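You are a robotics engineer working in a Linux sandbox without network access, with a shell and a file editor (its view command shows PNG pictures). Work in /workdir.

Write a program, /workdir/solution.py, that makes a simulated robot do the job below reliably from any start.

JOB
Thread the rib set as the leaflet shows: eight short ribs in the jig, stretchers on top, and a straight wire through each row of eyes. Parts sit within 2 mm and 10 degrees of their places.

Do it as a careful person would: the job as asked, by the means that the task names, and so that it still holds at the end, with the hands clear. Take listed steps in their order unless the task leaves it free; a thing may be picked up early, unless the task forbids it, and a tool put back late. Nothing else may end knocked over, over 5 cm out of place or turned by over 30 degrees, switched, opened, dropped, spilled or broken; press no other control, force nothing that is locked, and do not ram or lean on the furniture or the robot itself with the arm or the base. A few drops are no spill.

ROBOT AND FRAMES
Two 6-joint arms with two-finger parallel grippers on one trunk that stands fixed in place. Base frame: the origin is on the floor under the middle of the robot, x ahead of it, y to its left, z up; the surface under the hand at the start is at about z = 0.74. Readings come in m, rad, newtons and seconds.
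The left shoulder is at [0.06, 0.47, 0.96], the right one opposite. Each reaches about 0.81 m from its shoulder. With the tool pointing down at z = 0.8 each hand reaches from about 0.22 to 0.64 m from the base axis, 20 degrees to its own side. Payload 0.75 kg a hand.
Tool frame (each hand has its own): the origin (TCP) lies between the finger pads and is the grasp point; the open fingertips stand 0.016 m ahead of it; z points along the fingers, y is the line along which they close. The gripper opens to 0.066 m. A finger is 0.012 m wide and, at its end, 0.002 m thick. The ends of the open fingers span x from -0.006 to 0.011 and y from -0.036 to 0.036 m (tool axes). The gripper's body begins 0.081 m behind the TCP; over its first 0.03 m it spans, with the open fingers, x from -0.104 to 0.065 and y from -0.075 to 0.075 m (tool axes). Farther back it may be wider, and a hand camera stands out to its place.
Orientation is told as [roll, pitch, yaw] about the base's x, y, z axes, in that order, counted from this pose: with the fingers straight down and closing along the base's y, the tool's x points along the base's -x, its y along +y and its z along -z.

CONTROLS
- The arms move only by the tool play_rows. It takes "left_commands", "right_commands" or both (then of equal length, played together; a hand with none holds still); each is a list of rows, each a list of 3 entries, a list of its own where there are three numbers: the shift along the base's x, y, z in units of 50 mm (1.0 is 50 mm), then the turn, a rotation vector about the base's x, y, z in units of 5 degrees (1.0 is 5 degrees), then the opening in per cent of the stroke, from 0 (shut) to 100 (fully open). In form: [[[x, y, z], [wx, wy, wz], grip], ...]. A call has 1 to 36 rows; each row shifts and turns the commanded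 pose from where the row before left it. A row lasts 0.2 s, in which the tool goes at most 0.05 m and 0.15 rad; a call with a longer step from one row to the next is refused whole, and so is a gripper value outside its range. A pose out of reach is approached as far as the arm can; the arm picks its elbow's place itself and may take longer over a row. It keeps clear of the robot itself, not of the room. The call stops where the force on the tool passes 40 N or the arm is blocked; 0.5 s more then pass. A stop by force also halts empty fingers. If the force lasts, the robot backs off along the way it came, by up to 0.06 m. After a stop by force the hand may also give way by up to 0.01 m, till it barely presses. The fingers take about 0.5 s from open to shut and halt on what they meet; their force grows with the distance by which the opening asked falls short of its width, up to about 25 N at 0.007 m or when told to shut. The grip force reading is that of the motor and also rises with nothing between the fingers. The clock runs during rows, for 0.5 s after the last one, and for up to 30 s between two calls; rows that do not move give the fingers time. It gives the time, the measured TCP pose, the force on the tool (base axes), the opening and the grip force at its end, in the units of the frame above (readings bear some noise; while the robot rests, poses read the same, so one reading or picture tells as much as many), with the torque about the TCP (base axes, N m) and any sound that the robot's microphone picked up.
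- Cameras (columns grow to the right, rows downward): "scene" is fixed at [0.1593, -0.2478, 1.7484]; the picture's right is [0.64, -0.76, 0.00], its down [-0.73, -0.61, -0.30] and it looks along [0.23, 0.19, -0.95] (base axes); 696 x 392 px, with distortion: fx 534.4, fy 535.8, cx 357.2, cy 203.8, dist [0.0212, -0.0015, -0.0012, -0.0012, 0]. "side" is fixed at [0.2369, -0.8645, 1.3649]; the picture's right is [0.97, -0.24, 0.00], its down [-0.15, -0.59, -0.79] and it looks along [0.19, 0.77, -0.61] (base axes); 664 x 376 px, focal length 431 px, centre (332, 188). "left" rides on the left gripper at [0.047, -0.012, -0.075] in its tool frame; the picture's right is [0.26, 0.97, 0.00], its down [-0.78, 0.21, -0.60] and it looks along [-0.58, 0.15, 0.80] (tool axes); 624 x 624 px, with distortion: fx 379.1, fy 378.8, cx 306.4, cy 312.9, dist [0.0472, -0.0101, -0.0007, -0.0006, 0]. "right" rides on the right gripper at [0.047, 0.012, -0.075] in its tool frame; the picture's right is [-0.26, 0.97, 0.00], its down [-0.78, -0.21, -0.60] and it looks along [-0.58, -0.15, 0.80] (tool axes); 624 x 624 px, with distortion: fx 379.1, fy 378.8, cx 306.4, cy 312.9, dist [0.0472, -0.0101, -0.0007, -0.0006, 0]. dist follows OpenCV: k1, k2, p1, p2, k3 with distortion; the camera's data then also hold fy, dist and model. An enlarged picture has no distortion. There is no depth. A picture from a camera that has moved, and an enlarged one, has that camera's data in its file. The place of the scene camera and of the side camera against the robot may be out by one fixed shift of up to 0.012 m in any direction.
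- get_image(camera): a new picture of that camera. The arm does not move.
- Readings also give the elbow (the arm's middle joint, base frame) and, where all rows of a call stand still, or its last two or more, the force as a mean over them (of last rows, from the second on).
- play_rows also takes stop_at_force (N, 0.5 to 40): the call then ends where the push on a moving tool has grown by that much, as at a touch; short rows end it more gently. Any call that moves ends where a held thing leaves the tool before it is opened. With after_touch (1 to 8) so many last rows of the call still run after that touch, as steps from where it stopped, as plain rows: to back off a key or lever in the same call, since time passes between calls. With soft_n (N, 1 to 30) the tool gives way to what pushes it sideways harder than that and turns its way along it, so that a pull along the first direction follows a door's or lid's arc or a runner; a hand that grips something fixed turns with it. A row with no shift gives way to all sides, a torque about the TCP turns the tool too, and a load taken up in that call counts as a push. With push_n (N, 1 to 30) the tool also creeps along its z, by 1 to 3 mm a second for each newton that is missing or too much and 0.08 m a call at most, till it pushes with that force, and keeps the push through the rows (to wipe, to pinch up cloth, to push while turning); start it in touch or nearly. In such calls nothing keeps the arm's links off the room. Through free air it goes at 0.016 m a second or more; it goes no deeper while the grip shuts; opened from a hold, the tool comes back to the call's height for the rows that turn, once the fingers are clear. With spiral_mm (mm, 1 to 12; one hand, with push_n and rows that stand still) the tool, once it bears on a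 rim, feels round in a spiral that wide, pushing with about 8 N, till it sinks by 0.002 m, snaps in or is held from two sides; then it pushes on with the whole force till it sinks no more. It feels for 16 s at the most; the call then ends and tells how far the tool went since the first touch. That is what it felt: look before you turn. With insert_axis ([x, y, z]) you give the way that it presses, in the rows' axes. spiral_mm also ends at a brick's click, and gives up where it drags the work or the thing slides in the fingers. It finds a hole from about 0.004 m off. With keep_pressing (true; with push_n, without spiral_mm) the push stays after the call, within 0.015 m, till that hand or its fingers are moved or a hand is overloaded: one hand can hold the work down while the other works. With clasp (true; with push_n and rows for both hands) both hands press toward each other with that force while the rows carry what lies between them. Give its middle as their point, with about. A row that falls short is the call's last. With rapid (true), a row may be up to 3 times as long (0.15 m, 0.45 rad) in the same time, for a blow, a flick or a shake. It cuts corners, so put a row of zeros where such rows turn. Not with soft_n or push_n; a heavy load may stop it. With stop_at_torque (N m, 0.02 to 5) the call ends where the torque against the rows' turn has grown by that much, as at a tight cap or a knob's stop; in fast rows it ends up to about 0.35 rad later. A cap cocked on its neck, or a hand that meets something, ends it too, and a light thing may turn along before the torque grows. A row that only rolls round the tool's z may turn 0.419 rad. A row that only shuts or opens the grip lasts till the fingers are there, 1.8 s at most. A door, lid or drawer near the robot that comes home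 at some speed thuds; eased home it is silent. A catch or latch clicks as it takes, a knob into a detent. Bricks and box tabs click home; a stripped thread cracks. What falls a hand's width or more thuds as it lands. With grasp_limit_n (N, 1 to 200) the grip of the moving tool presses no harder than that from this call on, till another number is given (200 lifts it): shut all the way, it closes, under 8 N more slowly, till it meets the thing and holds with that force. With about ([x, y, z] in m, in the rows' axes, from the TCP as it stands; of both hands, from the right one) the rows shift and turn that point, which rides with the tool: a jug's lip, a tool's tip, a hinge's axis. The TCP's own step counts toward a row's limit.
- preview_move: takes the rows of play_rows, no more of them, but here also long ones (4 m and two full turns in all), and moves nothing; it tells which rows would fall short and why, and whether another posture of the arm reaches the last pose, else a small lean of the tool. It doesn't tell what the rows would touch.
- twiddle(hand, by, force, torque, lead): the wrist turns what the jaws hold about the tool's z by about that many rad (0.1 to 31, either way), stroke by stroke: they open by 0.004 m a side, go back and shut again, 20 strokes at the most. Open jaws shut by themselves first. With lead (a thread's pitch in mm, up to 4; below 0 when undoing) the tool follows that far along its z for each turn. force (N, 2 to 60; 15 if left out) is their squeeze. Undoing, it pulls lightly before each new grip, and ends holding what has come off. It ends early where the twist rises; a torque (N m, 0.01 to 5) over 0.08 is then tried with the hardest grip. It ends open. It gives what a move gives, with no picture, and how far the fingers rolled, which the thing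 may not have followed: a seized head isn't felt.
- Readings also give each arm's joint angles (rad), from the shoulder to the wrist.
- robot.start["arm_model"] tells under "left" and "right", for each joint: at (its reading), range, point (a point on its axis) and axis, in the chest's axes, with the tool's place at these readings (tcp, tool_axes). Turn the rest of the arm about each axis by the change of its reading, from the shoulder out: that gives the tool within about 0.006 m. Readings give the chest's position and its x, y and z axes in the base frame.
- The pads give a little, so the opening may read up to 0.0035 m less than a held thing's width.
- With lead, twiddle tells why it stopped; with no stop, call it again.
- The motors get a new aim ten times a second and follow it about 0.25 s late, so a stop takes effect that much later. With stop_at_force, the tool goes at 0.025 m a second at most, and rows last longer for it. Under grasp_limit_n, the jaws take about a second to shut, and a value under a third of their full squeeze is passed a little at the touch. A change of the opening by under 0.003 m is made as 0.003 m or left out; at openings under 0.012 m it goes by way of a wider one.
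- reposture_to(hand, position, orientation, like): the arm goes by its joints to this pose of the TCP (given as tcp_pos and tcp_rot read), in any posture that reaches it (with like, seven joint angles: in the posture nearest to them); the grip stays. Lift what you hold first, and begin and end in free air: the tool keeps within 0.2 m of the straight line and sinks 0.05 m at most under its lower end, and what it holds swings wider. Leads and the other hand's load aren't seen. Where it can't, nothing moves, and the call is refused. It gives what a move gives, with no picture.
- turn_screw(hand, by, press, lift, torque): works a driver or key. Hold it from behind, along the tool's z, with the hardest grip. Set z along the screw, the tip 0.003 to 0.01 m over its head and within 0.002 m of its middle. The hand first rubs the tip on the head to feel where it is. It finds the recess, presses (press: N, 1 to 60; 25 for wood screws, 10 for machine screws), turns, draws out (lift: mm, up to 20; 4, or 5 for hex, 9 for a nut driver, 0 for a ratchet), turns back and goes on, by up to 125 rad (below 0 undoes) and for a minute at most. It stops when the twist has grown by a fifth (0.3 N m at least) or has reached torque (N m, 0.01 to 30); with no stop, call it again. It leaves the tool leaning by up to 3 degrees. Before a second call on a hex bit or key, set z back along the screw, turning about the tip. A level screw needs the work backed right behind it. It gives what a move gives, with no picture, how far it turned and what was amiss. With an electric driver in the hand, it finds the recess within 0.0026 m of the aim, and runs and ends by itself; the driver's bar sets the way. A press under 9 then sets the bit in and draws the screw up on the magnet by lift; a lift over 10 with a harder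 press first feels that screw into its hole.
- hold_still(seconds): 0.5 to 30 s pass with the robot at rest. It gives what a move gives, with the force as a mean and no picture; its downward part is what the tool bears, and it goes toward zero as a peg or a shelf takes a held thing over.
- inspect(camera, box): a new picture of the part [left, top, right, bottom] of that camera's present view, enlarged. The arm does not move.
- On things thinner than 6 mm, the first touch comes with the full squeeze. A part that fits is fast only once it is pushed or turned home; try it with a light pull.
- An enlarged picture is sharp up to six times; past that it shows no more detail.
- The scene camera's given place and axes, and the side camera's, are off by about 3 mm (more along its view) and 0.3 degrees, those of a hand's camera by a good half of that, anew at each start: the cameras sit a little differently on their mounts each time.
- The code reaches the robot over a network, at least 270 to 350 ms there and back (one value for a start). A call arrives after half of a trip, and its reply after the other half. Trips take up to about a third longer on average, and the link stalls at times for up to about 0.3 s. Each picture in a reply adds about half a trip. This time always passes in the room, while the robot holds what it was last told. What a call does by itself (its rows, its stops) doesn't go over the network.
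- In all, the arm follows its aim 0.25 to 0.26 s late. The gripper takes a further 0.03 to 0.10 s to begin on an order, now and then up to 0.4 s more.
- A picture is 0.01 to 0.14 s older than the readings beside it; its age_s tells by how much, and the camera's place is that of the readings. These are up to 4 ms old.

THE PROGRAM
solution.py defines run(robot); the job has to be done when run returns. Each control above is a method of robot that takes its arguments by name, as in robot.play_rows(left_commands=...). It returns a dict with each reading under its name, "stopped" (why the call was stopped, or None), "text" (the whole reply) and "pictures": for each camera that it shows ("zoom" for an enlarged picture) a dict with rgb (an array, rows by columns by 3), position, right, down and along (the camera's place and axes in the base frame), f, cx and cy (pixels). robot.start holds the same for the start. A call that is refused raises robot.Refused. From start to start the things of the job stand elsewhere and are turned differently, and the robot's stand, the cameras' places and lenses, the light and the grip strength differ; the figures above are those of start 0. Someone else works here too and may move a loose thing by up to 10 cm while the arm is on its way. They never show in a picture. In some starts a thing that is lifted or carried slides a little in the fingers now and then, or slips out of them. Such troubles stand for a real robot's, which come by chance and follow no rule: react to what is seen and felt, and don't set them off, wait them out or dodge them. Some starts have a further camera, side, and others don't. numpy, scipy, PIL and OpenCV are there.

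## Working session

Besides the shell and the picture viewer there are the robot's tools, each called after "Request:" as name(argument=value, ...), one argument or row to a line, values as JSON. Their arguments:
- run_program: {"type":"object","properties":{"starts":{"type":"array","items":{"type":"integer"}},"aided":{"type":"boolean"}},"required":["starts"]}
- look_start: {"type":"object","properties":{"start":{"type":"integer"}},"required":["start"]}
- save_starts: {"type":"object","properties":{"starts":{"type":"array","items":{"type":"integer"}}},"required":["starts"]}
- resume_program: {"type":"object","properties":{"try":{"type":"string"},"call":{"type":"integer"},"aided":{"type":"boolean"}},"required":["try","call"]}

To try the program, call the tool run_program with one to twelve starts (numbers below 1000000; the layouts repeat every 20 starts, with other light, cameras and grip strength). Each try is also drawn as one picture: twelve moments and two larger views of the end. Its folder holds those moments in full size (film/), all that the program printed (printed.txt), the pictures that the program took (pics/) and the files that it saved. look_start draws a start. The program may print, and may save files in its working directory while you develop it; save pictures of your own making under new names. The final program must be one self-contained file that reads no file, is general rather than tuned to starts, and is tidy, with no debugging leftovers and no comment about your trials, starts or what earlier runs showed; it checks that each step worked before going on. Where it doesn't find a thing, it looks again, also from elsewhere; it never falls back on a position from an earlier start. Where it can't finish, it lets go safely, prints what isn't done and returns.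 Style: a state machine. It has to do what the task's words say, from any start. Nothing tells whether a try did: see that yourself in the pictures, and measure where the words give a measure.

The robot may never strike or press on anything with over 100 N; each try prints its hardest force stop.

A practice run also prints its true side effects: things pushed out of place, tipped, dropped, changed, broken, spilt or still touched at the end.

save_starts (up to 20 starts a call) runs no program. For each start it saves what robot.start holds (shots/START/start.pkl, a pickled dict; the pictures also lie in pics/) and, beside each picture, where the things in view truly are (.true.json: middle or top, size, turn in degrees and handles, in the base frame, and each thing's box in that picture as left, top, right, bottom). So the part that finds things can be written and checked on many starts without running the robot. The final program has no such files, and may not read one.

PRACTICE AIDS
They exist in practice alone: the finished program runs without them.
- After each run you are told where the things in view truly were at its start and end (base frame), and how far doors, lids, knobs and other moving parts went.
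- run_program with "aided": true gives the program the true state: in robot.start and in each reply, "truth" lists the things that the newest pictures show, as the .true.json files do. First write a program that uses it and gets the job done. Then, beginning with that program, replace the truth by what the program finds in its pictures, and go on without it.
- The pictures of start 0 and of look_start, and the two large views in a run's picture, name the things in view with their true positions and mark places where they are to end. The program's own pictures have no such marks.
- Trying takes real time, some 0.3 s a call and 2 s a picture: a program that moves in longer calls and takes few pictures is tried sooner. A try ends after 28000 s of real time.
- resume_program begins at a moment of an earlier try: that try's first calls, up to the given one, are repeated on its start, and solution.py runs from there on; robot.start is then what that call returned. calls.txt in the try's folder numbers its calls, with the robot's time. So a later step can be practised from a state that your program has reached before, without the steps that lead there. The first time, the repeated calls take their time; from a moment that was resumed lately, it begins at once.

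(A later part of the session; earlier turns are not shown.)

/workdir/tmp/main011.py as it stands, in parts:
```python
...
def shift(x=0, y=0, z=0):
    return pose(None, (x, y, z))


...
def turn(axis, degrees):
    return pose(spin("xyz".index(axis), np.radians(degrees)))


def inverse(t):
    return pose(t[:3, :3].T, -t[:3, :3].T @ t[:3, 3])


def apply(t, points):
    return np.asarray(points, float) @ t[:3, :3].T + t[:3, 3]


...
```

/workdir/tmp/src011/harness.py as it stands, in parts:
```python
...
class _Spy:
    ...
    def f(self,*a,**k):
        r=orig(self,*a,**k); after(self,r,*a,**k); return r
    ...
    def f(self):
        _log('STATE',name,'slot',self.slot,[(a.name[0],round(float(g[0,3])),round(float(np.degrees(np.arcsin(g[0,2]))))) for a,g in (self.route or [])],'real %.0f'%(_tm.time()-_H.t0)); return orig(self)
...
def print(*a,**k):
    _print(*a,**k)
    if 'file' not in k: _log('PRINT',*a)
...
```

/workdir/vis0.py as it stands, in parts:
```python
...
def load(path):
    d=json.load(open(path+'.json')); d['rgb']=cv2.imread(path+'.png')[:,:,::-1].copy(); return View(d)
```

```bash
cd /workdir && cat src/p4_parts.py
```

```text
# -------------------------------------------------------------------------------------------------------- the parts

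class Part:
    """A rib or a wire.  It lies at `place` in the frame of `thing`, or a hand holds it at `in_tool`."""

    def __init__(self, thing, place):
        self.thing, self.place, self.in_tool, self.mishaps = thing, place, None, 0
        self.doubt = spread((1, 0.5, 0.5), (0.015, 0.003, 0.003))

    @classmethod
    def grip(cls, x, lean, roll=0):
        """The tool's pose on a part, with the camera toward the part's -x and the wrist leaning that way."""
        return shift(x) @ turn("x", roll) @ turn("y", -lean) @ DOWN @ shift(-PAD_MIDDLE, 0, cls.depth - FINGER_END)

    def ends(self):
        return apply(self.in_tool, [(-self.half_length, 0, 0), (self.half_length, 0, 0)])

    def pads(self):
        """The middle of the pads' hold, in the tool's frame."""
        return shift(PAD_MIDDLE, 0, FINGER_END - self.depth)

    def pinched(self, in_tool):
        """Where the closing fingers bring a part that lies between them."""
        foot = (inverse(in_tool) @ self.pads())[0, 3]
        along, at = in_tool[:3, 0] * (1, 0, 1), apply(in_tool, (foot, 0, 0)) * (1, 0, 1)
        along /= np.linalg.norm(along)
        up = in_tool[:3, 2] * (1, float(foot > 0), 1)
        side = np.cross(up, along) / np.linalg.norm(np.cross(up, along))
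        return pose(np.c_[along, side, np.cross(along, side)], at - foot * along)

    def fit(self, view, frame):
        """Corrects the place, except along the part, from a view that shows its thing at `frame`.  Gives the share seen."""
        fit = Fit(self.shape, [(view, frame)], self.place, self.doubt, [(self.thing.bare, np.eye(4))], self.marks)
        self.place = fit.pose
        return fit.share if fit.count > 15 else 0.0

    def fit_along(self, view, frame):
        """Corrects the place along the part, and tells whether the view shows enough for that."""
        offset = self.offset(view, frame @ self.place, [(self.thing.cover, frame)])
        self.place = self.place @ shift(offset or 0)
        return offset is not None


class Rib(Part):
    name, shape, mask, marks = "rib", RIB, RIB_MASK, Edges
    half_length, depth, least_width, squeeze = -RIB_TIP, 6.0, 0.6, 200

    @classmethod
    def laying_grip(cls, lean):
        """Takes rod and stretcher together, which keeps the rib upright and its near end in the camera's view."""
        return cls.grip(-70 + 0.25 * lean, lean)

    @staticmethod
    def offset(view, place, others):
        by_eye = fitting(view, place, STRETCHER_EYE, STRETCHER_HEIGHT, 6.4, others)
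        return fitting(view, place, 0, 0, 11.5, others) if by_eye is None else by_eye

    def seated(self, slot):
        stations = np.array([(-100, 0, 0), (120, 0, 0)])
        misses = apply(inverse(jig_seat(slot)) @ self.place, stations) - stations
        return bool(np.all(np.abs(misses) < (3.5, 1.2, 2.0)))


class Wire(Part):
    """A wire goes in with its -x end ahead."""

    name, shape, mask, marks = "wire", None, WIRE_MASK, Ridges
    half_length, depth, least_width, squeeze = WIRE_END, 4.0, -1.0, 3
    HOLD = 18.0         # behind the middle, so that the wire's weight is over the comb when the fingers let go

    @staticmethod
    def offset(view, place, others):
        for way in (1, -1):
            past = wire_end(view, place, way, others)
            if past is not None:
                return way * past
        return None

    @staticmethod
    def pusher(lean, side=1, depth=7.0):
        """The pose at which the outer face of a shut finger stands upright against the wire's +x end."""
        face = FINGER_THICKNESS + depth * np.tan(np.radians(FINGER_SLOPE))
        return (shift(WIRE_END) @ turn("x", lean) @ turn("y", FINGER_SLOPE) @ turn("z", 90 * side) @ DOWN
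                @ shift(-PAD_MIDDLE, -face * side, depth - FINGER_END))


def jig_seat(slot):
    return shift(0, JIG_SLOTS[slot], JIG_SEAT)


def wire_seat(row):
    x, top = COMBS[row]
    return shift(x, 0, top - GROOVE_DEPTH + WIRE_RADIUS) @ turn("z", -90)


def feeding(row, hold, roll, depth, rise, press, dip=0.0):
    """The pose of a wire that is held at `hold`, with its tip `depth` into a comb and the hold `rise` over the groove.

    The tip is aimed `press` under the groove's floor, and `dip` more between the pads, where the wire can pivot.
    """
    length = WIRE_END + hold
    return (wire_seat(row) @ shift(length + COMB_END - depth, 0, rise) @ pose(spin(1, -(rise + press) / length))
            @ turn("x", roll) @ pose(spin(1, -dip / length)) @ shift(-hold))
```

```bash
cd /workdir && cat src/p5_bench.py
```

```text
# -------------------------------------------------------------------------------------------------------- the bench

class Bench:
    """The two arms and the things on the table, with the ways to move, look and grasp that the job needs."""

    def __init__(self, robot):
        self.robot, self.atlas = robot, Atlas()
        self.left, self.right = self.arms = Arm(robot, "left"), Arm(robot, "right")
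        self.left.mate, self.right.mate = self.right, self.left
        self.jig = Thing("jig", jig_shape(), "metal", (160, 105), COMB_MASK)
        self.rack = Thing("rib holder", rack_shape(), "wood", (150, 102.5))
        self.wire_rack = Thing("wire holder", wire_rack_shape(), "wood", (115, 37.5))

    def free_arms(self):
        return [arm for arm in self.arms if not arm.load]

    def park(self, *arms):
        for arm in arms:
            spot = shift(290, 470 * arm.side, 960) @ DOWN
            if arm.miss(spot)[0] > 30:
                arm.travel(spot)

    def visit(self, arm, thing, relative, opening=None):
        """Sends the other arm aside and this one to a pose that is given in a thing's frame."""
        self.make_sure(arm, thing, relative)
        self.park(arm.mate)
        arm.travel(self.atlas.goal(thing, arm, relative), opening)

    def ease(self, arm, thing, *poses):
        """How comfortably an arm holds these poses in a thing's frame; below zero it can't."""
        clearance = min(apply(relative, GRIPPER_BODY)[:, 2].min() for relative in poses) - 25
        return min(arm.room(*[thing.rest @ relative for relative in poses]), clearance / 100, 0.4)

    def ease_of_taking(self, arm, part, grip):
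        above = self.ease(arm, part.thing, part.place @ grip @ shift(z=-55))
        return min(self.ease(arm, part.thing, part.place @ grip), above + 0.1)

    # ----------------------------------------------------------------------------------------------------- looking

    def vantage(self, arms, thing, spots, targets):
        """An arm and an easy pose that put its camera at one of the spots, the earlier the better, to see the targets."""
        options = []
        for arm, (rank, spot), attitude in itertools.product(arms, enumerate(spots), ATTITUDES):
            relative = shift(*spot) @ attitude @ shift(*-arm.mount[:3, 3])
            ease = self.ease(arm, thing, relative)
            if ease > 0.03 and (not arm.load or arm.headroom(thing.rest @ relative) > 0):
                way = np.abs(arm.solve(thing.rest @ relative) - arm.joints).max()
                options.append((min(ease, 0.25) - 0.01 * rank - 0.03 * way, arm, relative))
        if not options:
            raise Trouble(f"no hand can look at that part of the {thing.name}")
        return max(options, key=lambda option: option[0] + 2 * option[1].sees(option[2], targets).mean())[1:]

    def look_from(self, arm, thing, relative):
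        arm.travel(self.atlas.goal(thing, arm, relative), None if arm.load else STROKE)
        return arm.view()

    def guesses(self, thing):
        """Yields once for the thing's last known place, then for each place that a search of the table suggests."""
        if thing.rest is not None:
            yield
        self.park(*self.arms)
        fixed = [name for name in self.robot.start["pictures"] if name not in ("left", "right")]
        views = [View(self.robot.get_image(camera=name)["pictures"][name]) for name in fixed]
        arms = sorted(self.free_arms(), key=lambda arm: arm.side, reverse=thing is self.rack)
        for (x, y, z), arm in itertools.product(((330, 150, 1030), (430, 330, 1030)), arms):
            self.park(arm.mate)
            arm.travel(shift(x, y * arm.side, z) @ DOWN, STROKE)
            views.append(arm.view())
            if thing.place_by(ColourMap(views)):
                yield

    def overview(self, thing, arms):
        """A slanting view of all that lies in a thing, and the thing's pose to the camera."""
        length, width = thing.half_size
        targets = list(itertools.product(np.linspace(-0.8, 0.8, 5) * length, np.linspace(-0.8, 0.8, 5) * width, [20]))
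        spots = [(x, side * (width + 75), 225) for x in (0, -60) for side in (1, -1)]
        for _ in self.guesses(thing):
            with contextlib.suppress(Trouble):
                arm, relative = self.vantage(arms, thing, spots, targets)
                self.park(arm.mate)
                view = self.look_from(arm, thing, relative)
                return view, self.locate(thing, view)
        raise Trouble(f"the {thing.name} is not to be found")

    def make_sure(self, arm, thing, relative):
        """Lets an arm look at a thing from afar, if it knows too little to go to this pose."""
        if self.atlas.doubt(thing, arm, arm.solve(thing.rest @ relative)) > Atlas.SURE:
            self.overview(thing, [arm])

    def locate(self, thing, view):
        frame = self.atlas.sight(thing, view)
        if frame is None:
            raise Trouble(f"the {thing.name} is not where it was")
        return frame

    def expected(self, thing, view):
        return inverse(view.place) @ self.atlas.expect(thing, view.arm, view.joints)[0]

    def ribs_in(self, thing, seats, arms):
        """The rib at each of these seats, or None.  The slant of the view shows stretchers and raised ends."""
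        (view, frame), found = self.overview(thing, arms), []
        for seat in seats:
            ribs = [Rib(thing, seat @ turn("z", way)) for way in (0, 180)]
            for rib in ribs:
                rib.doubt = spread((1, 0.2, 2.5), (0.03, 0.02, 0.001)) if thing is self.jig else rib.doubt
            share, rib = max(((rib.fit(view, frame), rib) for rib in ribs), key=lambda pair: pair[0])
            rib.fit_along(view, frame)
            found.append(rib if share > 0.55 else None)
        return found

    # ---------------------------------------------------------------------------------------------------- grasping

    def aim_at(self, part, view, frame):
        if part.fit(view, frame) < 0.45:
            raise Trouble(f"the {part.name} is not where it was")
        if isinstance(part, Rib):
            part.fit_along(view, frame)

    def take(self, arm, part, grip):
        self.visit(arm, part.thing, part.place @ grip @ shift(z=-55), STROKE)
        view = arm.view()
        self.aim_at(part, view, self.locate(part.thing, view))
        self.close_on(arm, part, grip)
        part.thing.disturb(1)

    def close_on(self, arm, part, grip):
        arm.grip(15)
        goal = self.atlas.goal(part.thing, arm, part.place @ grip)
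        arm.move(goal @ shift(z=-14), goal, pace=14)
        arm.settle(goal, 2, 0.012)
        view = arm.view()
        self.atlas.sight(part.thing, view)
        self.aim_at(part, view, self.expected(part.thing, view))
        arm.settle(self.atlas.goal(part.thing, arm, part.place @ grip), 1.5, 0.012)
        arm.squeeze = part.squeeze
        arm.grip(0)
        if arm.width < part.least_width:
            raise Trouble(f"the fingers missed the {part.name}")
        arm.load, part.in_tool = part, part.pinched(inverse(self.atlas.hand(part.thing, arm)) @ part.place)

    def inspect_load(self, arm):
        """Checks how the held part sits in the fingers, and gives that view with the part masked."""
        part, view, camera = arm.load, arm.view(), inverse(arm.mount)
        for slide in (1, 4):
            doubt = carry(inverse(part.in_tool) @ part.pads(), spread((1, 0.3, slide), (0.003, 0.01 * slide, 0.003)))
            doubt[3, 3] += (0.03 * slide) ** 2
            fit = Fit(part.shape, [(view, camera)], part.in_tool, doubt, kind=part.marks)
            if fit.share > 0.4:
                break
        else:
            raise Trouble(f"the {part.name} does not show between the fingers")
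        part.in_tool = fit.pose
        if isinstance(part, Rib):
            part.in_tool = fit.pose @ shift(part.offset(view, camera @ fit.pose, []) or 0)
        view.hidden.append((part.mask, camera @ part.in_tool))
        return view

    def holding(self, arm, place):
        """The reading at which the arm holds its load at this place in the jig's frame."""
        return self.atlas.goal(self.jig, arm, place @ inverse(arm.load.in_tool))

    def put_back(self, arm):
        """Lays the load down gently where it was taken from."""
        part = arm.load
        above, down = (shift(z=z) @ part.place @ inverse(part.in_tool) for z in (22, 0))
        self.park(arm.mate)
        self.atlas.sight(part.thing, self.look_from(arm, part.thing, above))
        arm.move(self.atlas.goal(part.thing, arm, down), pace=3, free=False)
        arm.let_go()
```

```bash
cd /workdir && cat src/p6_job.py
```

```text
# ---------------------------------------------------------------------------------------------------------- the job

class Job(Bench):
    """The state machine.  Each state is a method that does one step, checks it and returns the next state."""

    MOST_SETBACKS = 10

    def __init__(self, robot):
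        super().__init__(robot)
        self.ribs, self.filled, self.threaded, self.setbacks = [], [False] * 8, [False] * 2, 0
        self.part = self.slot = self.route = self.row = self.roll = None

    def run(self):
        state = self.calibrate
        while state:
            try:
                state = state()
            except (Trouble, self.robot.Refused) as trouble:
                print(f"Setback: {trouble}.")
                self.setbacks += 1
                state = self.recover if self.setbacks <= self.MOST_SETBACKS else self.finish

    def calibrate(self):
        """Finds how the hand cameras sit, and roughly where the things stand."""
        pictures = self.robot.start["pictures"]
        views = [View(picture) for name, picture in pictures.items() if name not in ("left", "right")]
        for arm in self.arms:
            picture = pictures[arm.name]
            if arm.calibrate(arm.view(picture)):
                views.append(arm.view(picture))
        colours = ColourMap(views)
        for thing in (self.jig, self.rack, self.wire_rack):
            thing.place_by(colours)
        return self.survey

    def survey(self):
        """Looks where the ribs lie."""
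        for arm, yaw in itertools.product(self.arms, (0, 50, -50)):
            if not arm.calibrated:
                self.park(arm.mate)
                arm.travel(shift(400, 250 * arm.side, 950) @ turn("z", yaw) @ DOWN, STROKE)
                arm.calibrate(arm.view())
        if not all(arm.calibrated for arm in self.arms):
            raise Trouble("a hand camera does not show the fingers")
        if self.row is not None:
            self.overview(self.jig, [self.right])
            return self.check_wire if self.part.thing is self.jig and not self.threaded[self.row] else self.choose
        in_rack = self.ribs_in(self.rack, [shift(0, y, RACK_SEAT) for y in RACK_SLOTS], [self.left])
        in_jig = self.ribs_in(self.jig, map(jig_seat, range(8)), [self.left])
        self.filled = [rib is not None and rib.seated(slot) for slot, rib in enumerate(in_jig)]
        self.ribs = [rib for rib, done in zip(in_jig + in_rack, self.filled + [False] * 8) if rib and not done]
        if len(self.ribs) < self.filled.count(False):
            raise Trouble("a rib is missing")
        return self.choose

    def recover(self):
        """Takes empty hands clear, looks afresh, and goes on from where the job stands."""
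        for arm in self.free_arms():
            if arm.tool[2, 3] < TABLE + 140:
                arm.grip(max(arm.opening, 14))
                arm.move(arm.tool @ shift(z=-40), pace=14)
        for arm in self.arms:
            if arm.load:
                arm.load.mishaps += 1
                if arm.load.mishaps < 3:
                    self.overview(self.jig, [arm.mate])
                    return self.carry_on()
                self.put_back(arm)
        return self.survey

    def finish(self):
        """Leaves both hands empty and clear, and tells what is not done."""
        for arm in sorted(self.arms, key=lambda arm: arm.load is not None):
            with contextlib.suppress(Trouble, self.robot.Refused):
                if arm.load:
                    self.put_back(arm)
                self.park(arm)
        for slot in np.flatnonzero(np.logical_not(self.filled)):
            print(f"Not done: the rib for slot {slot + 1} from the left.")
        for row in np.flatnonzero(np.logical_not(self.threaded)):
            print(f"Not done: the wire through the {('top', 'stretcher')[row]} eyes.")

    def carry_on(self):
        """The state that takes a held part onward."""
        if isinstance(self.part, Wire):
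            return self.feed_wire
        return self.pass_rib if len(self.route) > 1 else self.lay_rib

    # -------------------------------------------------------------------------------------------------------- ribs

    def routes(self, rib, slot):
        """The ways to bring a rib to a slot, each as its cost and the arms with their grips in turn."""
        for arm, lean in itertools.product(self.arms, range(-20, 36, 5)):
            grip = Rib.laying_grip(lean)
            least = min(self.ease(arm, self.jig, jig_seat(slot) @ grip), self.ease_of_taking(arm, rib, grip))
            if least > 0.1:
                yield abs(lean - 5) / 400 - least, [(arm, grip)]
        for taker in self.arms:
            giver, grip = taker.mate, Rib.laying_grip(25)
            laying = self.ease(taker, self.jig, jig_seat(slot) @ grip)
            for x, lean in itertools.product((70, 50), (0, -15, 10)):
                first = Rib.grip(x, lean)
                least = min(self.ease_of_taking(giver, rib, first), laying)
                if least > 0.1:
                    yield 1 - least + (70 - x + lean) / 400, [(giver, first), (taker, grip)]

    def choose(self):
        """Shares the ribs out among the empty slots and takes up the leftmost; a rib that is in the way goes first."""
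        slots = [slot for slot in range(8) if not self.filled[slot]]
        if not slots:
            return self.finish if all(self.threaded) else self.take_wire
        astray = [rib for rib in self.ribs if rib.thing is self.jig]
        ribs, slots = (astray, slots[:1]) if astray else (self.ribs, slots)
        best = [[min(self.routes(rib, slot), key=lambda route: route[0], default=(100, None)) for rib in ribs]
                for slot in slots]
        chosen = linear_sum_assignment([[cost for cost, _ in row] for row in best])[1][0]
        self.slot, self.part, self.route = slots[0], ribs[chosen], best[0][chosen][1]
        if self.route is None:
            raise Trouble("no arm can bring a rib to the next slot")
        return self.take_rib

    def take_rib(self):
        (arm, grip), (layer, laying) = self.route[0], self.route[-1]
        self.make_sure(layer, self.jig, jig_seat(self.slot) @ laying)
        self.take(arm, self.part, grip)
        self.ribs.remove(self.part)
        arm.move(shift(z=14) @ arm.tool, pace=8)
        return self.carry_on()

    def pass_rib(self):
        """Hands the rib over above the table, for a slot or a turn that one arm alone can't reach."""
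        (giver, _), (taker, grip) = self.route
        meeting = shift(380, 0, TABLE + 95) @ turn("z", 90 * giver.side)
        self.park(taker)
        giver.travel(self.atlas.goal(self.jig, giver, inverse(self.jig.rest) @ meeting @ inverse(self.part.in_tool)))
        rib = Rib(self.jig, self.atlas.hand(self.jig, giver) @ self.part.in_tool)
        rib.doubt = spread(2.5, (0.04, 0.015, 0.015))
        view = self.look_from(taker, self.jig, rib.place @ grip @ shift(z=-50))
        view.hidden.append((RIB_MASK, self.expected(self.jig, view) @ rib.place))
        self.atlas.sight(self.jig, view)
        view.hidden.pop()
        self.aim_at(rib, view, self.expected(self.jig, view))
        rib.doubt = spread(1, (0.04, 0.006, 0.006))
        self.close_on(taker, rib, grip)
        self.part, self.route, rib.place, giver.load = rib, self.route[1:], jig_seat(self.slot), None
        giver.grip(20)
        giver.move(giver.tool @ shift(z=-40))
        return self.lay_rib

    def lay_rib(self):
        """Lowers the rib into its slot, and lets go once the picture shows it down."""
        arm, rib, seat = self.route[0][0], self.part, jig_seat(self.slot)
        self.visit(arm, self.jig, shift(z=22) @ seat @ inverse(rib.in_tool))
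        self.locate(self.jig, self.inspect_load(arm))
        for _ in range(3):
            arm.move(self.holding(arm, shift(z=13) @ seat), pace=8)
            arm.settle(self.holding(arm, shift(z=13) @ seat))
            arm.move(self.holding(arm, shift(z=-0.3) @ seat), pace=3, free=False)
            self.jig.disturb(0.3)
            self.locate(self.jig, self.inspect_load(arm))
            if arm.miss(self.holding(arm, seat))[0] < 5:
                break
        arm.let_go()
        return self.check_rib

    def check_rib(self):
        rib, = self.ribs_in(self.jig, [jig_seat(self.slot)], [self.route[0][0]])
        self.filled[self.slot] = rib is not None and rib.seated(self.slot)
        if not self.filled[self.slot]:
            raise Trouble("the rib is not seated")
        return self.choose

    # ------------------------------------------------------------------------------------------------------- wires

    def plan_wire(self, wires, hold):
        """Picks the wire, the grip on it and the roll for feeding that the right arm finds easiest."""
        arm, options = self.right, []
        for lean, roll in itertools.product(range(-25, 11, 5), range(-35, 36, 5)):
            ends = [feeding(self.row, hold, roll, depth, 3, 1, dip) @ Wire.grip(hold, lean)
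                    for depth, dip in ((0, 0), (100 + hold, 8))]
            ease = self.ease(arm, self.jig, *ends)
            for wire, first in itertools.product(wires, (0, -15, 15)):
                grip = Wire.grip(hold, lean, first)
                least = min(ease, self.ease_of_taking(arm, wire, grip))
                options.append((least - (abs(lean + 15) + abs(first) + abs(roll)) / 500, wire, grip, roll - first))
        _, self.part, grip, self.roll = max(options, key=lambda option: option[0])
        return grip

    def take_wire(self):
        self.row, arm, wires = self.threaded.index(False), self.right, []
        self.make_sure(arm, self.jig, wire_seat(self.row) @ Wire.grip(WIRE_END, 0))
        view, frame = self.overview(self.wire_rack, [arm])
        for y in WIRE_SLOTS:
            wire = Wire(self.wire_rack, shift(0, y, WIRE_SEAT))
            if wire.fit(view, frame) > 0.45:
                wire.fit_along(view, frame)
                wires += [wire, Wire(self.wire_rack, wire.place @ turn("z", 180))]
        if not wires:
            raise Trouble("a wire is missing")
        grip = self.plan_wire(wires, Wire.HOLD)
        self.take(arm, self.part, grip)
        arm.move(shift(z=14) @ arm.tool, pace=8)
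        return self.feed_wire

    def feed_wire(self):
        """Lowers the tip into the groove and slides it along the floor till the wire's middle is over the comb."""
        arm, wire = self.right, self.part
        hold = (inverse(wire.in_tool) @ wire.pads())[0, 3]
        place = functools.partial(feeding, self.row, hold, self.roll)
        last = WIRE_END + hold - 11
        self.visit(arm, self.jig, place(last - 5, 24, -24) @ inverse(wire.in_tool))
        self.locate(self.jig, self.inspect_load(arm))
        arm.move(self.holding(arm, place(9, 24, -24)), self.holding(arm, place(9, 11, -9)), pace=20)
        self.inspect_load(arm)
        arm.settle(self.holding(arm, place(9, 11, -9)))
        for depth in (9, 16, *np.arange(30, last - 5, 22), last):
            goal = self.holding(arm, place(depth, 3, 1, 1 + depth / 18))
            arm.move(goal, pace=4)
            if arm.miss(goal)[0] > 5:
                arm.move(self.holding(arm, place(-10, 3, 1)), pace=6)
                raise Trouble("the wire catches")
        self.jig.disturb(0.5)
        self.part = Wire(self.jig, place(last, 0, 0))
        arm.let_go()
        return self.check_wire

    def overhang(self):
        """How far the wire lies to the right of its place."""
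        return (inverse(wire_seat(self.row)) @ self.part.place)[0, 3]

    def watch_wire(self, arm):
        """Fits the wire's end on an arm's side of the comb in two views, and tells whether it lies in the groove."""
        wire, sights = self.part, []
        (x, top), end = COMBS[self.row], WIRE_END + max(-arm.side * self.overhang(), 0)
        targets = [(x, arm.side * y, top - 5) for y in np.linspace(30, end + 20, 8)]
        for tilts in ((-28,), (12, 4, -4)):
            spots = [(x + np.sign(x) * 150 * np.tan(np.radians(tilt)), arm.side * (end / 2 + back), top + 150)
                     for tilt in tilts for back in (25, 70)]
            view = self.look_from(arm, self.jig, self.vantage([arm], self.jig, spots, targets)[1])
            sights.append((view, self.locate(self.jig, view)))
        doubt = carry(shift(-arm.side * COMB_END - self.overhang()), spread((1, 1, 2), (0.01, 0.03, 0.01)))
        fit = Fit(None, sights, wire.place, doubt, [(COMB_MASK, np.eye(4))], Ridges)
        wire.place = fit.pose
        if fit.count < 10 or fit.share < 0.45 or not any(wire.fit_along(*sight) for sight in sights[::-1]):
            raise Trouble("the wire is not where it was")
        stations = -arm.side * np.array([COMB_END + arm.side * self.overhang(), WIRE_END])
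        return np.abs(apply(inverse(wire_seat(self.row)) @ wire.place, np.outer(stations, (1, 0, 0)))[:, 1:]).max() < 2.1

    def check_wire(self):
        arm = self.right if self.overhang() > 5 else self.left
        self.park(arm.mate)
        if not self.watch_wire(arm):
            raise Trouble("the wire has left its groove")
        self.threaded[self.row] = abs(self.overhang()) < 1.3
        return self.choose if self.threaded[self.row] else self.push_wire

    def push_wire(self):
        """Pushes the wire to its place with the back of a finger, while the other hand watches it come out."""
        wire, seat = self.part, wire_seat(self.row)
        arm = self.right if self.overhang() > 0 else self.left
        way, out = -arm.side, abs(self.overhang())
        line_up = seat @ turn("z", 90 - 90 * way)
        pusher = max((Wire.pusher(lean, side) for lean in (0, -10, 10, -20, 20, -30, 30) for side in (1, -1)),
                     key=lambda pusher: self.ease(arm, self.jig, line_up @ pusher, line_up @ shift(out + 12) @ pusher))

        def behind(mm, rise):
            return self.atlas.goal(self.jig, arm, line_up @ shift(mm, 0, rise) @ pusher)

        self.visit(arm, self.jig, line_up @ shift(out + 12, 0, 20) @ pusher, 0)
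        arm.move(behind(out + 12, -1), behind(out + 4, -1), pace=8)
        stops = np.linspace(out, 4, int(out // 30) + 2)[1:] if out > 5 else [out]
        for at in stops:
            arm.move(behind(at, 1 - 2 * at / max(out, 5)), pace=6)
            wire.place = seat @ shift(way * at)
            if arm.miss(behind(at, 0))[0] > 6:
                raise Trouble("the wire catches")
        if not self.watch_wire(arm.mate):
            raise Trouble("the wire has left its groove")
        for _ in range(5):
            if way * self.overhang() < 0.8:
                break
            at -= way * self.overhang() - 0.2
            arm.move(behind(at, 1), pace=2)
            view = arm.mate.view()
            if not wire.fit_along(view, self.locate(self.jig, view)):
                raise Trouble("the wire's end is not to be seen")
        arm.move(behind(at + 10, 3), pace=8)
        return self.check_wire


def run(robot):
    Job(robot).run()
```

```bash
cd /workdir && cat src/harness.py && cat tmp/a.py && echo ------- && cat tmp/b.py && echo ------ && cat dv.py && echo ----- && cat sim.py && echo ---- && cat replay.py && echo ---- && cat tmp/pic.py
```

```text
# ===================================================================== DEVELOPMENT HARNESS (not in the final program)
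import pickle as _pk, time as _tm, sys as _sys, traceback as _tb
np.set_printoptions(precision=2, suppress=True, linewidth=200)
class _H:
    calls=[]; n=0; t=0; t0=0; f=None; overlays=True
def _log(*a):
    if _H.f is None: _H.f=open('log.txt','w')
    print('%4d %6.1f'%(_H.n,_H.t),*a,file=_H.f,flush=True)
def _tw(x): return '['+' '.join('%.2f'%v for v in x[:3])+' |'+' '.join('%.1f'%(v*1e3) for v in x[3:])+']'
class _Spy:
    def __init__(s,robot): s._r=robot; s.start=robot.start; s.Refused=robot.Refused
    def __getattr__(s,name):
        fn=getattr(s._r,name)
        def call(**k):
            _H.n+=1
            r=fn(**k); _H.t=r.get('time',_H.t)
            _H.calls.append((name,k,{a:(b if a!='pictures' else {c:{x:y for x,y in p.items() if x!='rgb'} for c,p in b.items()}) for a,b in r.items()}))
            _truth(r)
            if name=='play_rows':
                h='left' if 'left_commands' in k else 'right'; rows=k[h+'_commands']
                snd=[l for l in r['text'].split('\n') if any(w in l.lower() for w in('sound','heard','thud','click'))]
                _log('  rows',h[0],len(rows),'w %.1f'%(r[h+'_gripper_width']*1e3),'ff',r[h+'_finger_force'],'F',r[h+'_contact_force'],r['stopped'] or '',*snd)
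            return r
        return call
def _wrap(cls,name,after):
    orig=getattr(cls,name)
    def f(self,*a,**k):
        r=orig(self,*a,**k); after(self,r,*a,**k); return r
    f.__name__=name; setattr(cls,name,f)
def _tag(self,r,*a,**k): self.n=_H.n; self.fits=[]
_wrap(View,'__init__',_tag)
def _overlay(view):
    im=np.clip(255*(view.rgb/255.)**.7,0,255).astype(np.uint8)
    for j,f in enumerate(view.fits):
        n=0
        for part,frame in f.found:
            w=f.weights[n:n+len(part)];n+=len(part)
            if part.view is view:
                for (u,v),ww in zip(view.project(apply(frame@f.pose,part.points)),w): cv2.circle(im,(int(u*16),int(v*16)),14,((0,255,0) if f.shape and len(f.shape.solids)>8 else (0,200,255)) if ww>.3 else (255,0,0),-1,cv2.LINE_AA,4)
    cv2.imwrite('o%04d_%s.jpg'%(view.n,view.arm.name[0] if view.arm else 's'),im[:,:,::-1],[cv2.IMWRITE_JPEG_QUALITY,88])
def _fit(self,r,shape,sights,guess,cov,others=(),kind=None,seed=0):
    names={id(v):k for k,v in globals().items() if isinstance(v,Shape)}
    x=to_twist(inverse(guess)@self.pose)
    _log('  fit',names.get(id(shape),len(shape.solids) if shape else 'wire'),'n',self.count,'share %.2f weak %.2f'%(self.share,self.weakest),_tw(x),'sd',_tw(np.sqrt(np.diag(self.cov))) if self.count else '')
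    if self.count and _H.overlays:
        for v,_ in sights: v.fits.append(self); _overlay(v)
_wrap(Fit,'__init__',_fit)
_wrap(Arm,'move',lambda s,r,*g,**k:_log('  move',s.name[0],'at',np.round(s.tool[:3,3]),'miss',_tw(to_twist(inverse(g[-1])@s.tool)),'q',s.joints))
_wrap(Arm,'travel',lambda s,r,g,*a,**k:_log('  travel',s.name[0],'at',np.round(s.tool[:3,3]),'miss',_tw(to_twist(inverse(g)@s.tool)),'q',s.joints))
def _we(*a):
    r=_wire_end(*a); _log('  wire_end',a[2],r); return r
_wire_end=wire_end; wire_end=_we
_wrap(Atlas,'sight',lambda s,r,t,v,*a,**k:_log('  sight',t.name,'ok' if r is not None else 'FAILED'))
def _ft(*a):
    r=_fitting(*a)
    if r is not None: _log('  fitting',a[2],'%.1f'%r)
    return r
_fitting=fitting; fitting=_ft
def _pts(p): return [(-115,0,0),(135,0,0)] if p.name=='rib' else [(-110,0,0),(110,0,0)]
def _load(s,r,arm):
    p=arm.load; h=s.atlas.hand(s.jig,arm)@p.in_tool
    _log('  load in jig', apply(h,_pts(p)).ravel(),'roll %.1f'%np.degrees(h[2,1]))
_wrap(Bench,'inspect_load',_load)
_wrap(Part,'fit',lambda p,r,*a,**k:_log('  part',p.name,apply(p.place,_pts(p)).ravel(),'roll %.1f'%np.degrees(p.place[2,1])))
_wrap(Rib,'seated',lambda p,r,k:_log('  SEATED',k,r,(apply(inverse(jig_seat(k))@p.place,[(-100,0,0),(120,0,0)])-[(-100,0,0),(120,0,0)]).ravel()))
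_wrap(Bench,'make_sure',lambda s,r,a,t,rel:_log('  doubt',a.name[0],t.name,'%.1f'%s.atlas.doubt(t,a,a.solve(t.rest@rel))))
_wrap(Thing,'place_by',lambda t,r,c:_log('  PLACE',t.name,r,None if t.rest is None else (t.rest[:2,3],heading(t.rest))))
_wrap(Job,'watch_wire',lambda s,r,arm:_log('  WATCH',arm.name[0],r,apply(inverse(wire_seat(s.row))@s.part.place,[(-110,0,0),(110,0,0)]).ravel()))
_wrap(Part,'fit_along',lambda w,r,*a:_log('  ALONG',r,apply(w.place,(0,0,0))))
_T={}
def _truth(r):
    for k,x in enumerate(r.get('truth') or []):
        c=np.array(x.get('centre',x.get('top',[0,0,0])))*1e3; L=_T.setdefault(x['name'],[])
        if not any(np.abs(c-o).max()<1.5 for o in L):
            L.append(c); _log('    TRUTH',x['name'],c,x.get('yaw'),np.round(np.array(x.get('size',[0]))*1e3))
def _state(name):
    orig=getattr(Job,name)
    def f(self):
        _log('STATE',name,'slot',self.slot,[(a.name[0],round(float(g[0,3])),round(float(np.degrees(np.arcsin(g[0,2]))))) for a,g in (self.route or [])],'real %.0f'%(_tm.time()-_H.t0)); return orig(self)
    f.__name__=name; setattr(Job,name,f)
import inspect as _in
for _n,_f in list(vars(Job).items()):
    if _in.isfunction(_f) and list(_in.signature(_f).parameters)==['self'] and _n not in('run','overhang','carry_on'): _state(_n)
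_print=print
def print(*a,**k):
    _print(*a,**k)
    if 'file' not in k: _log('PRINT',*a)
def _main(robot): Job(robot).run()
def run(robot):
    _H.t0=_tm.time(); _H.calls=[]; _H.n=0; _H.f=None; _T.clear(); _truth(robot.start)
    try: _main(_Spy(robot))
    except Exception:
        _log(_tb.format_exc()); _print(_tb.format_exc()[-900:])
    _pk.dump(({k:v for k,v in robot.start.items() if k!='pictures'},_H.calls),open('calls.pkl','wb'))
    _print('calls',_H.n,'time',_H.t,'real %.0f'%(_tm.time()-_H.t0))
from dv import *
D=pickle.load(open('tmp/over12.pkl','rb'))+pickle.load(open('tmp/over16.pkl','rb'))
shapes={'jig':Thing('j',jig_shape(),'metal',(160,105),COMB_MASK),'rack':Thing('r',rack_shape(),'wood',(150,102))}
def contrast(view,place,xs,z,way,others):
    pts=apply(place,np.c_[xs,0*xs,0*xs+z])
    out=np.cross(pts,place[:3,0]); out/=np.linalg.norm(out,axis=1,keepdims=True)
    out*=way*np.sign(out@place[:3,2])[:,None]
    both=np.stack([pts+0.4*out,pts+3.6*out])
    ok=view.shows(both,others).reshape(2,-1).all(0)
    t=sample(view.tone,view.project(both))
    return np.median(np.linalg.norm(t[1]-t[0],axis=1)[ok]) if ok.sum()>5 else np.nan
res=[]
for d in D:
    v=View(loadpic(d['path']),d['tool']@d['mount'],[(hand_mask(round(d['width']*2)/2),inverse(d['mount']))])
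    th=shapes[d['name']]; slots,seat=(JIG_SLOTS,JIG_SEAT) if d['name']=='jig' else (RACK_SLOTS,RACK_SEAT)
    for k,y in enumerate(slots):
        tr=[(p,a) for p,a in d['ribs'] if abs(p[1]-y)<6 and abs(p[0])<20 and p[2]<35]
        state='none' if not tr else ('up' if tr[0][0][2]>seat+5 else ('fwd' if abs(tr[0][1])<20 else 'rev'))
        pl=d['frame']@shift(0,y,seat); o=[(th.bare,d['frame'])]
        xs=np.arange(10,108,3.)
        slant=np.degrees(np.arctan2(*np.abs(inverse(pl)[1:3,3])))
        res.append((d['name'],state,slant,contrast(v,pl,-xs,5.45,1,o),contrast(v,pl,xs,5.45,1,o),contrast(v,pl,-xs,0,-1,o),contrast(v,pl,xs,0,-1,o),d['run'],d['n'],k,d['share']))
for name in('rack','jig'):
  for st in('none','fwd','rev','up'):
    a=np.array([r[2:7] for r in res if r[0]==name and r[1]==st])
    if len(a): print(name,st,len(a),'nan',np.isnan(a).sum(0),'\n   min',np.nanmin(a,0),'p5',np.nanpercentile(a,5,0),'med',np.nanmedian(a,0),'p95',np.nanpercentile(a,95,0),'max',np.nanmax(a,0),'diff',np.nanpercentile(a[:,1]-a[:,2],[0,5,50,95,100]))
print(min(d['share'] for d in D))
pickle.dump(res,open('tmp/res.pkl','wb'))
-------
exec(open('tmp/a.py').read().split('def contrast')[0])
def joint_gap(view,place,others):
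    past=np.arange(-40,40,0.25)
    points=apply(place,np.outer(past,(1,0,0)))
    tone=sample(view.tone,view.project(points)[None])[0]; shown=view.shows(points,others)
    if shown.sum()<100: return None,0
    odd=np.minimum(np.linalg.norm(tone-np.median(tone[shown],0),axis=1)/0.4,1)
    k=np.r_[[-1/32]*16,[1/46]*46,[-1/32]*16]
    score=np.convolve(np.where(shown,odd,np.nan),k,'valid')
    score=np.nan_to_num(score)
    i=score.argmax()
    return past[i]+(len(k)-1)/8,score[i]
res=[]
for d in D:
    v=View(loadpic(d['path']),d['tool']@d['mount'],[(hand_mask(round(d['width']*2)/2),inverse(d['mount']))])
    th=shapes[d['name']]; slots,seat=(JIG_SLOTS,JIG_SEAT) if d['name']=='jig' else (RACK_SLOTS,RACK_SEAT)
    for k,y in enumerate(slots):
        tr=[(p,a) for p,a in d['ribs'] if abs(p[1]-y)<2 and abs(p[0])<20 and p[2]<seat+4.5]
        if not tr: continue
        p,a=tr[0]; true=p[0]+(3.3 if abs(a)<20 else -3.3)
        o,sc=joint_gap(v,d['frame']@shift(0,y,seat),[(th.bare,d['frame'])])
        res.append((d['name']=='jig',k,np.nan if o is None else o-true,sc,true,int(d['run'][-2:]),d['n']))
a=np.array(res,float)
for j in(0,1):
    b=a[a[:,0]==j]; print(len(b),'score pct',np.percentile(b[:,3],[0,2,5,10,50,100]))
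    for lo,hi in((0,.3),(.3,.5),(.5,.7),(.7,1.1)):
        m=(b[:,3]>=lo)&(b[:,3]<hi)
        if m.sum(): print('  ',lo,hi,m.sum(),np.nanmean(b[m,2]),np.nanstd(b[m,2]),np.nanmax(np.abs(b[m,2])))
print(a[(a[:,3]>.5)&(np.abs(a[:,2])>1.5)])
------
import sys;sys.path.insert(0,'/workdir/src')
import main
from main import *
import pickle,json,time,glob,os
np.set_printoptions(precision=2,suppress=True,linewidth=190)
def loadpic(path):
    d=json.load(open(path+'.json')); d['rgb']=cv2.imread(path+'.png')[:,:,::-1].copy(); return d
def overlay(view,fits,k=1):
    im=cv2.resize(view.rgb,None,fx=k,fy=k,interpolation=cv2.INTER_CUBIC);im=np.clip(255*(im/255.)**.7,0,255).astype(np.uint8)
    for f in fits:
        if not f.count: continue
        n=0
        for part,frame in f.found:
            w=f.weights[n:n+len(part)];n+=len(part)
            if part.view is not view: continue
            for (u,v),ww in zip(view.project(apply(frame@f.pose,part.points)),w): cv2.circle(im,(int((u+.5)*k*16-8),int((v+.5)*k*16-8)),18,(0,255,0) if ww>.3 else (255,0,0),-1,cv2.LINE_AA,4)
    return im
def save(name,ims,cols=2):
    h=max(i.shape[0] for i in ims);w=max(i.shape[1] for i in ims);rows=-(-len(ims)//cols)
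    m=np.zeros((rows*h,cols*w,3),np.uint8)
    for k,i in enumerate(ims): m[k//cols*h:k//cols*h+i.shape[0],k%cols*w:k%cols*w+i.shape[1]]=i
    cv2.imwrite(name,m[:,:,::-1])
FITS=[]
_init=Fit.__init__
def init(self,*a,**k): _init(self,*a,**k);FITS.append(self)
Fit.__init__=init
-----
"""Kinematic dry run (no vision): checks plans and paths on all layouts."""
from dv import *
import main
def truth(n):
    out={}
    for cam in ('scene','left','right','side'):
        if not os.path.exists(f'shots/{n}/pics/000_{cam}.true.json'): continue
        t=json.load(open(f'shots/{n}/pics/000_{cam}.true.json')); L=t if isinstance(t,list) else t.get('things',t)
        for x in L: out[x['name']]=x
    return out
VAN=Bench.vantage; WW=Job.watch_wire; ARC=Arm.arc; TIMED=Arm.timed
class Rob:
    class Refused(Exception): pass
    def __init__(s,start): s.start=start; s.rows=0
def setup(n,moves={}):
    start=pickle.load(open(f'shots/{n}/start.pkl','rb')); T=truth(n); rob=Rob(start); job=Job(rob); notes=[]
    for th,nm in zip((job.jig,job.rack,job.wire_rack),('threading jig','long rib holder','wire holder')):
        x=T.get(nm) or dict(centre=np.array(T['threading jig']['centre'])+[0,-.3,0],yaw=-90); d=moves.get(th.name,(0,0,0))
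        th.rest=shift(x['centre'][0]*1e3+d[0],x['centre'][1]*1e3+d[1],TABLE)@turn('z',d[2]+x['yaw']+(90 if th is not job.wire_rack else 0)); th.wander=100
    job.ribs=[Rib(job.rack,shift(0,y,RACK_SEAT)@turn('z',180*(k in(2,5)))) for k,y in enumerate(RACK_SLOTS)]
    worst={'room':9,'low':999}
    def drive(s,rows,free):
        rob.rows+=len(rows); s.tool=s._end; s.joints=s.solve(s.tool)
    def tm(s,tools,pace):
        p=TIMED(s,tools,pace); s._end=tools[-1]; rm=s.room(*tools); worst['room']=min(worst['room'],rm); rm<-.03 and notes.append(('ROOM',np.round(min(map(s.solve,tools),key=lambda q:s.room(s.chain(q)[0])),2))); worst['dq']=max(worst.get('dq',0),np.abs(np.diff(p,axis=0)).max()); return p
    def arc(s,g):
        r=ARC(s,g)
        if len(r)>30: notes.append('via')
        return r
    Arm.timed=tm; Arm.drive=drive; Arm.arc=arc
    def grip(s,o): s.opening=o; s.width=max(o,1.8)
    Arm.grip=grip; Arm.view=lambda s,p=None:type('V',(),dict(arm=s,joints=s.joints,place=s.tool@s.mount,hidden=[]))()
    def sight(s,t,v): s.add(t,v.arm,v.joints,t.rest,spread(.2,.002)); return np.eye(4)
    Atlas.sight=sight; Part.fit=lambda *a:1; Part.fit_along=lambda *a:True; Bench.inspect_load=lambda s,a:a.view()
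    Bench.guesses=lambda s,t:iter([1])
    def van(s,arms,thing,spots,targets):
        arm,rel=VAN(s,arms,thing,spots,targets); c=(rel@arm.mount)[:3,3]
        k=int(np.argmin([np.linalg.norm(c-p) for p in spots]))
        x='%s%s%d:%.2f/%.2f'%(arm.name[0],thing.name[0],k,s.ease(arm,thing,rel),arm.sees(rel,targets).mean())
        if x not in notes: notes.append(x)
        return arm,rel
    Bench.vantage=van
    def ww(s,arm):
        try: WW(s,arm)
        except AttributeError: pass
        if s.overhang()<5: s.part.place=wire_seat(s.row)
        return True
    Job.watch_wire=ww
    return job,rob,notes,worst
def dry(n,moves={}):
    job,rob,notes,worst=setup(n,moves); nm='survey'
    try:
        job.overview(job.rack,[job.left]); job.overview(job.jig,job.arms if 0 else [job.left])
        state=job.choose
        while state:
            nm=state.__name__; state=state()
            if nm=='pass_rib': notes.append('H')
    except Trouble as e: notes.append((nm,str(e)))
    print(n,moves or '','rows',rob.rows,'room %.2f dq %.2f'%(worst['room'],worst['dq']),*notes,flush=True)
if __name__=='__main__':
    for n in map(int,sys.argv[1:]): dry(n)
----
"""Offline replay of a recorded try with that try's own solution.py; returns module and events."""
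import sys,os,glob,pickle,json,importlib.util,cv2,numpy as np
def loadpic(path):
    d=json.load(open(path+'.json')); d['rgb']=cv2.imread(path+'.png')[:,:,::-1].copy(); return d
class End(BaseException): pass
class Fake:
    class Refused(Exception): pass
    def __init__(s,run):
        s.dir=f'/workdir/runs/{run}'; s.start,s.calls=pickle.load(open(s.dir+'/calls.pkl','rb')); s.n=0
        files=sorted(f[:-4] for f in glob.glob(s.dir+'/pics/*.png'))
        files.sort(key=lambda f:int(os.path.basename(f).split('_')[0]))
        s.start=dict(s.start,pictures={f.split('_')[-1]:loadpic(f) for f in files if os.path.basename(f).startswith('000_')})
        s.files=[f for f in files if not os.path.basename(f).startswith('000_')]
        s.picof={}; k=0
        for n,(fn,_,rep) in enumerate(s.calls,1):
            if rep.get('pictures'): s.picof[n]=s.files[k] if k<len(s.files) else None; k+=1
    def __getattr__(s,name):
        def call(**k):
            if s.n>=len(s.calls): raise End()
            fn,kk,rep=s.calls[s.n]; s.n+=1
            if fn!=name: print('diverged at',s.n,fn,name); raise End()
            if rep.get('pictures'): rep=dict(rep,pictures={c:loadpic(s.picof[s.n]) for c in rep['pictures']})
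            return rep
        return call
def module(path):
    spec=importlib.util.spec_from_file_location('m',path); m=importlib.util.module_from_spec(spec); spec.loader.exec_module(m); return m
----
import sys,pickle,glob,os,cv2,numpy as np
def picof(run):
    d=f'/workdir/runs/{run}'; start,calls=pickle.load(open(d+'/calls.pkl','rb'))
    files=sorted(glob.glob(d+'/pics/*.png'),key=lambda f:int(os.path.basename(f).split('_')[0]))
    files=[f for f in files if not os.path.basename(f).startswith('000_')]
    out={};k=0
    for n,(fn,_,rep) in enumerate(calls,1):
        if rep.get('pictures'): out[n]=files[k] if k<len(files) else None; k+=1
    return out
if __name__=='__main__':
    ims=[]
    for a in sys.argv[1:]:
        p=a.split(':'); im=cv2.imread(picof(p[0])[int(p[1])])
        if len(p)>2:
            x,y,w=map(int,p[2].split(',')); im=im[y:y+w,x:x+w]
        im=np.clip(255*(im/255.)**.8,0,255).astype(np.uint8)
        im=cv2.resize(im,(800,800),interpolation=cv2.INTER_CUBIC); cv2.putText(im,a,(5,15),0,.5,(0,255,255)); ims.append(im)
    while len(ims)%2: ims.append(ims[0]*0)
    cv2.imwrite('/workdir/tmp/m.png',np.vstack([np.hstack(ims[i:i+2]) for i in range(0,len(ims),2)]))
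```

View /workdir/start0/pics/000_scene.png

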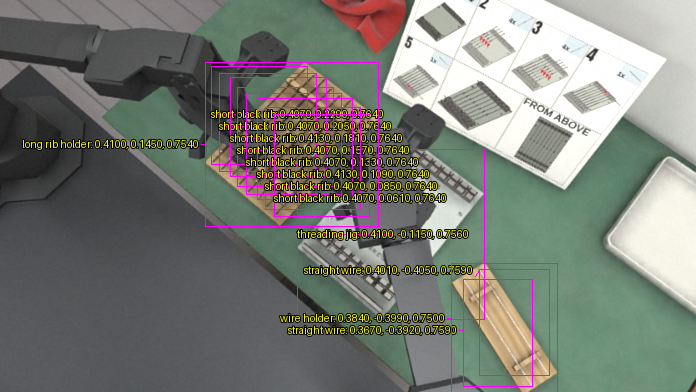

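```bash
cd /workdir && cat > tmp/c.py <<'EOF'
from dv import *
import re
out=[]
for s in range(12,24):
    d=f'runs/011_start{s}'
    start,calls=pickle.load(open(d+'/calls.pkl','rb'))
    for l in open(d+'/log.txt'):
        m=re.match(r'\s*(\d+)\s+\S+\s+WATCH (\w) (\w+) \[(.*)\]',l)
        if not m: continue
        n=int(m[1]); v=np.array(m[4].split(),float); meas=(v[0]+v[3])/2
        T=calls[n-1][2].get('truth') or []
        jig=[x for x in T if x['name']=='threading jig']; W=[x for x in T if x['name']=='straight wire']
        if not jig: continue
        J=shift(*(np.array(jig[0]['centre'])*1e3))@turn('z',jig[0]['yaw']+90)
        ws=[apply(inverse(J),np.array(w['centre'])*1e3) for w in W]
        ws=[w for w in ws if abs(w[1])<130 and (abs(w[0]-135)<6 or abs(w[0]+115)<6)]
        if not ws: continue
        w=min(ws,key=lambda w:w[0])
        out.append((s,n,m[2]=='l',meas,-w[1],meas+w[1],w[0]))
a=np.array(out,float)
print(jig[0],W[0])
for s in sorted(set(a[:,0])):
    b=a[a[:,0]==s]; print(int(s),' '.join('%s%s:%.1f(%.0f)'%('rl'[int(r[2])],'FN'[int(r[6]<0)],r[5],r[4]) for r in b[:12]))
EOF
python3 - < tmp/c.py
```

```text
{'name': 'threading jig', 'centre': [0.41, 0.035, 0.756], 'size': [0.21, 0.32, 0.032], 'yaw': -90.0, 'tilt': 0, 'foot_top_z': [0.74, 0.772]} {'name': 'straight wire', 'centre': [0.295, 0.034, 0.767], 'size': [0.22, 0.001, 0.001], 'yaw': 90.0, 'tilt': 23, 'foot_top_z': [0.766, 0.768]}
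13 rF:1.6(91) rF:1.4(91) rF:1.4(91) rF:1.1(91) rF:1.4(91) rF:1.4(91) rF:1.4(91) rF:1.4(91) rF:1.4(91) rF:1.4(91)
14 rF:1.2(94) lF:-0.8(5) lF:-1.5(2) rN:0.3(92) lN:-0.8(4) lN:-1.0(-1) rN:1.0(-1) lN:-1.0(-1) rN:1.0(-1) lN:-0.7(-1) rN:1.0(-1) lN:-0.7(-1)
15 rF:0.0(91) lF:1.0(4) lF:-1.3(-3) rF:1.5(-3) lF:0.0(-0) rN:0.6(88) lN:-0.8(3) lN:-0.5(1)
16 rF:0.4(90) lF:-1.2(3) lF:-0.5(1) rN:1.1(89) lN:-1.2(4) lN:-1.8(1)
18 rF:1.0(92) lF:-1.0(4) lF:-0.5(-0) rN:1.1(89) lN:-1.2(3) lN:-0.8(-0)
19 rF:-5.1(90) rF:-6.2(90) rF:-5.9(90) rF:-3.9(90) rF:-0.5(90) rF:-0.5(90) rF:-0.3(90) rF:-0.6(90) rF:-0.0(90) rF:-0.3(90)
21 rF:0.5(93) lF:-0.8(5) lF:-1.0(1) rN:0.4(91) lN:-1.8(4) lN:-1.0(-0)
23 rF:0.7(88) lF:-0.5(4) lF:-0.8(1) rN:1.3(88) lN:-1.2(4) lN:-0.7(1)
```

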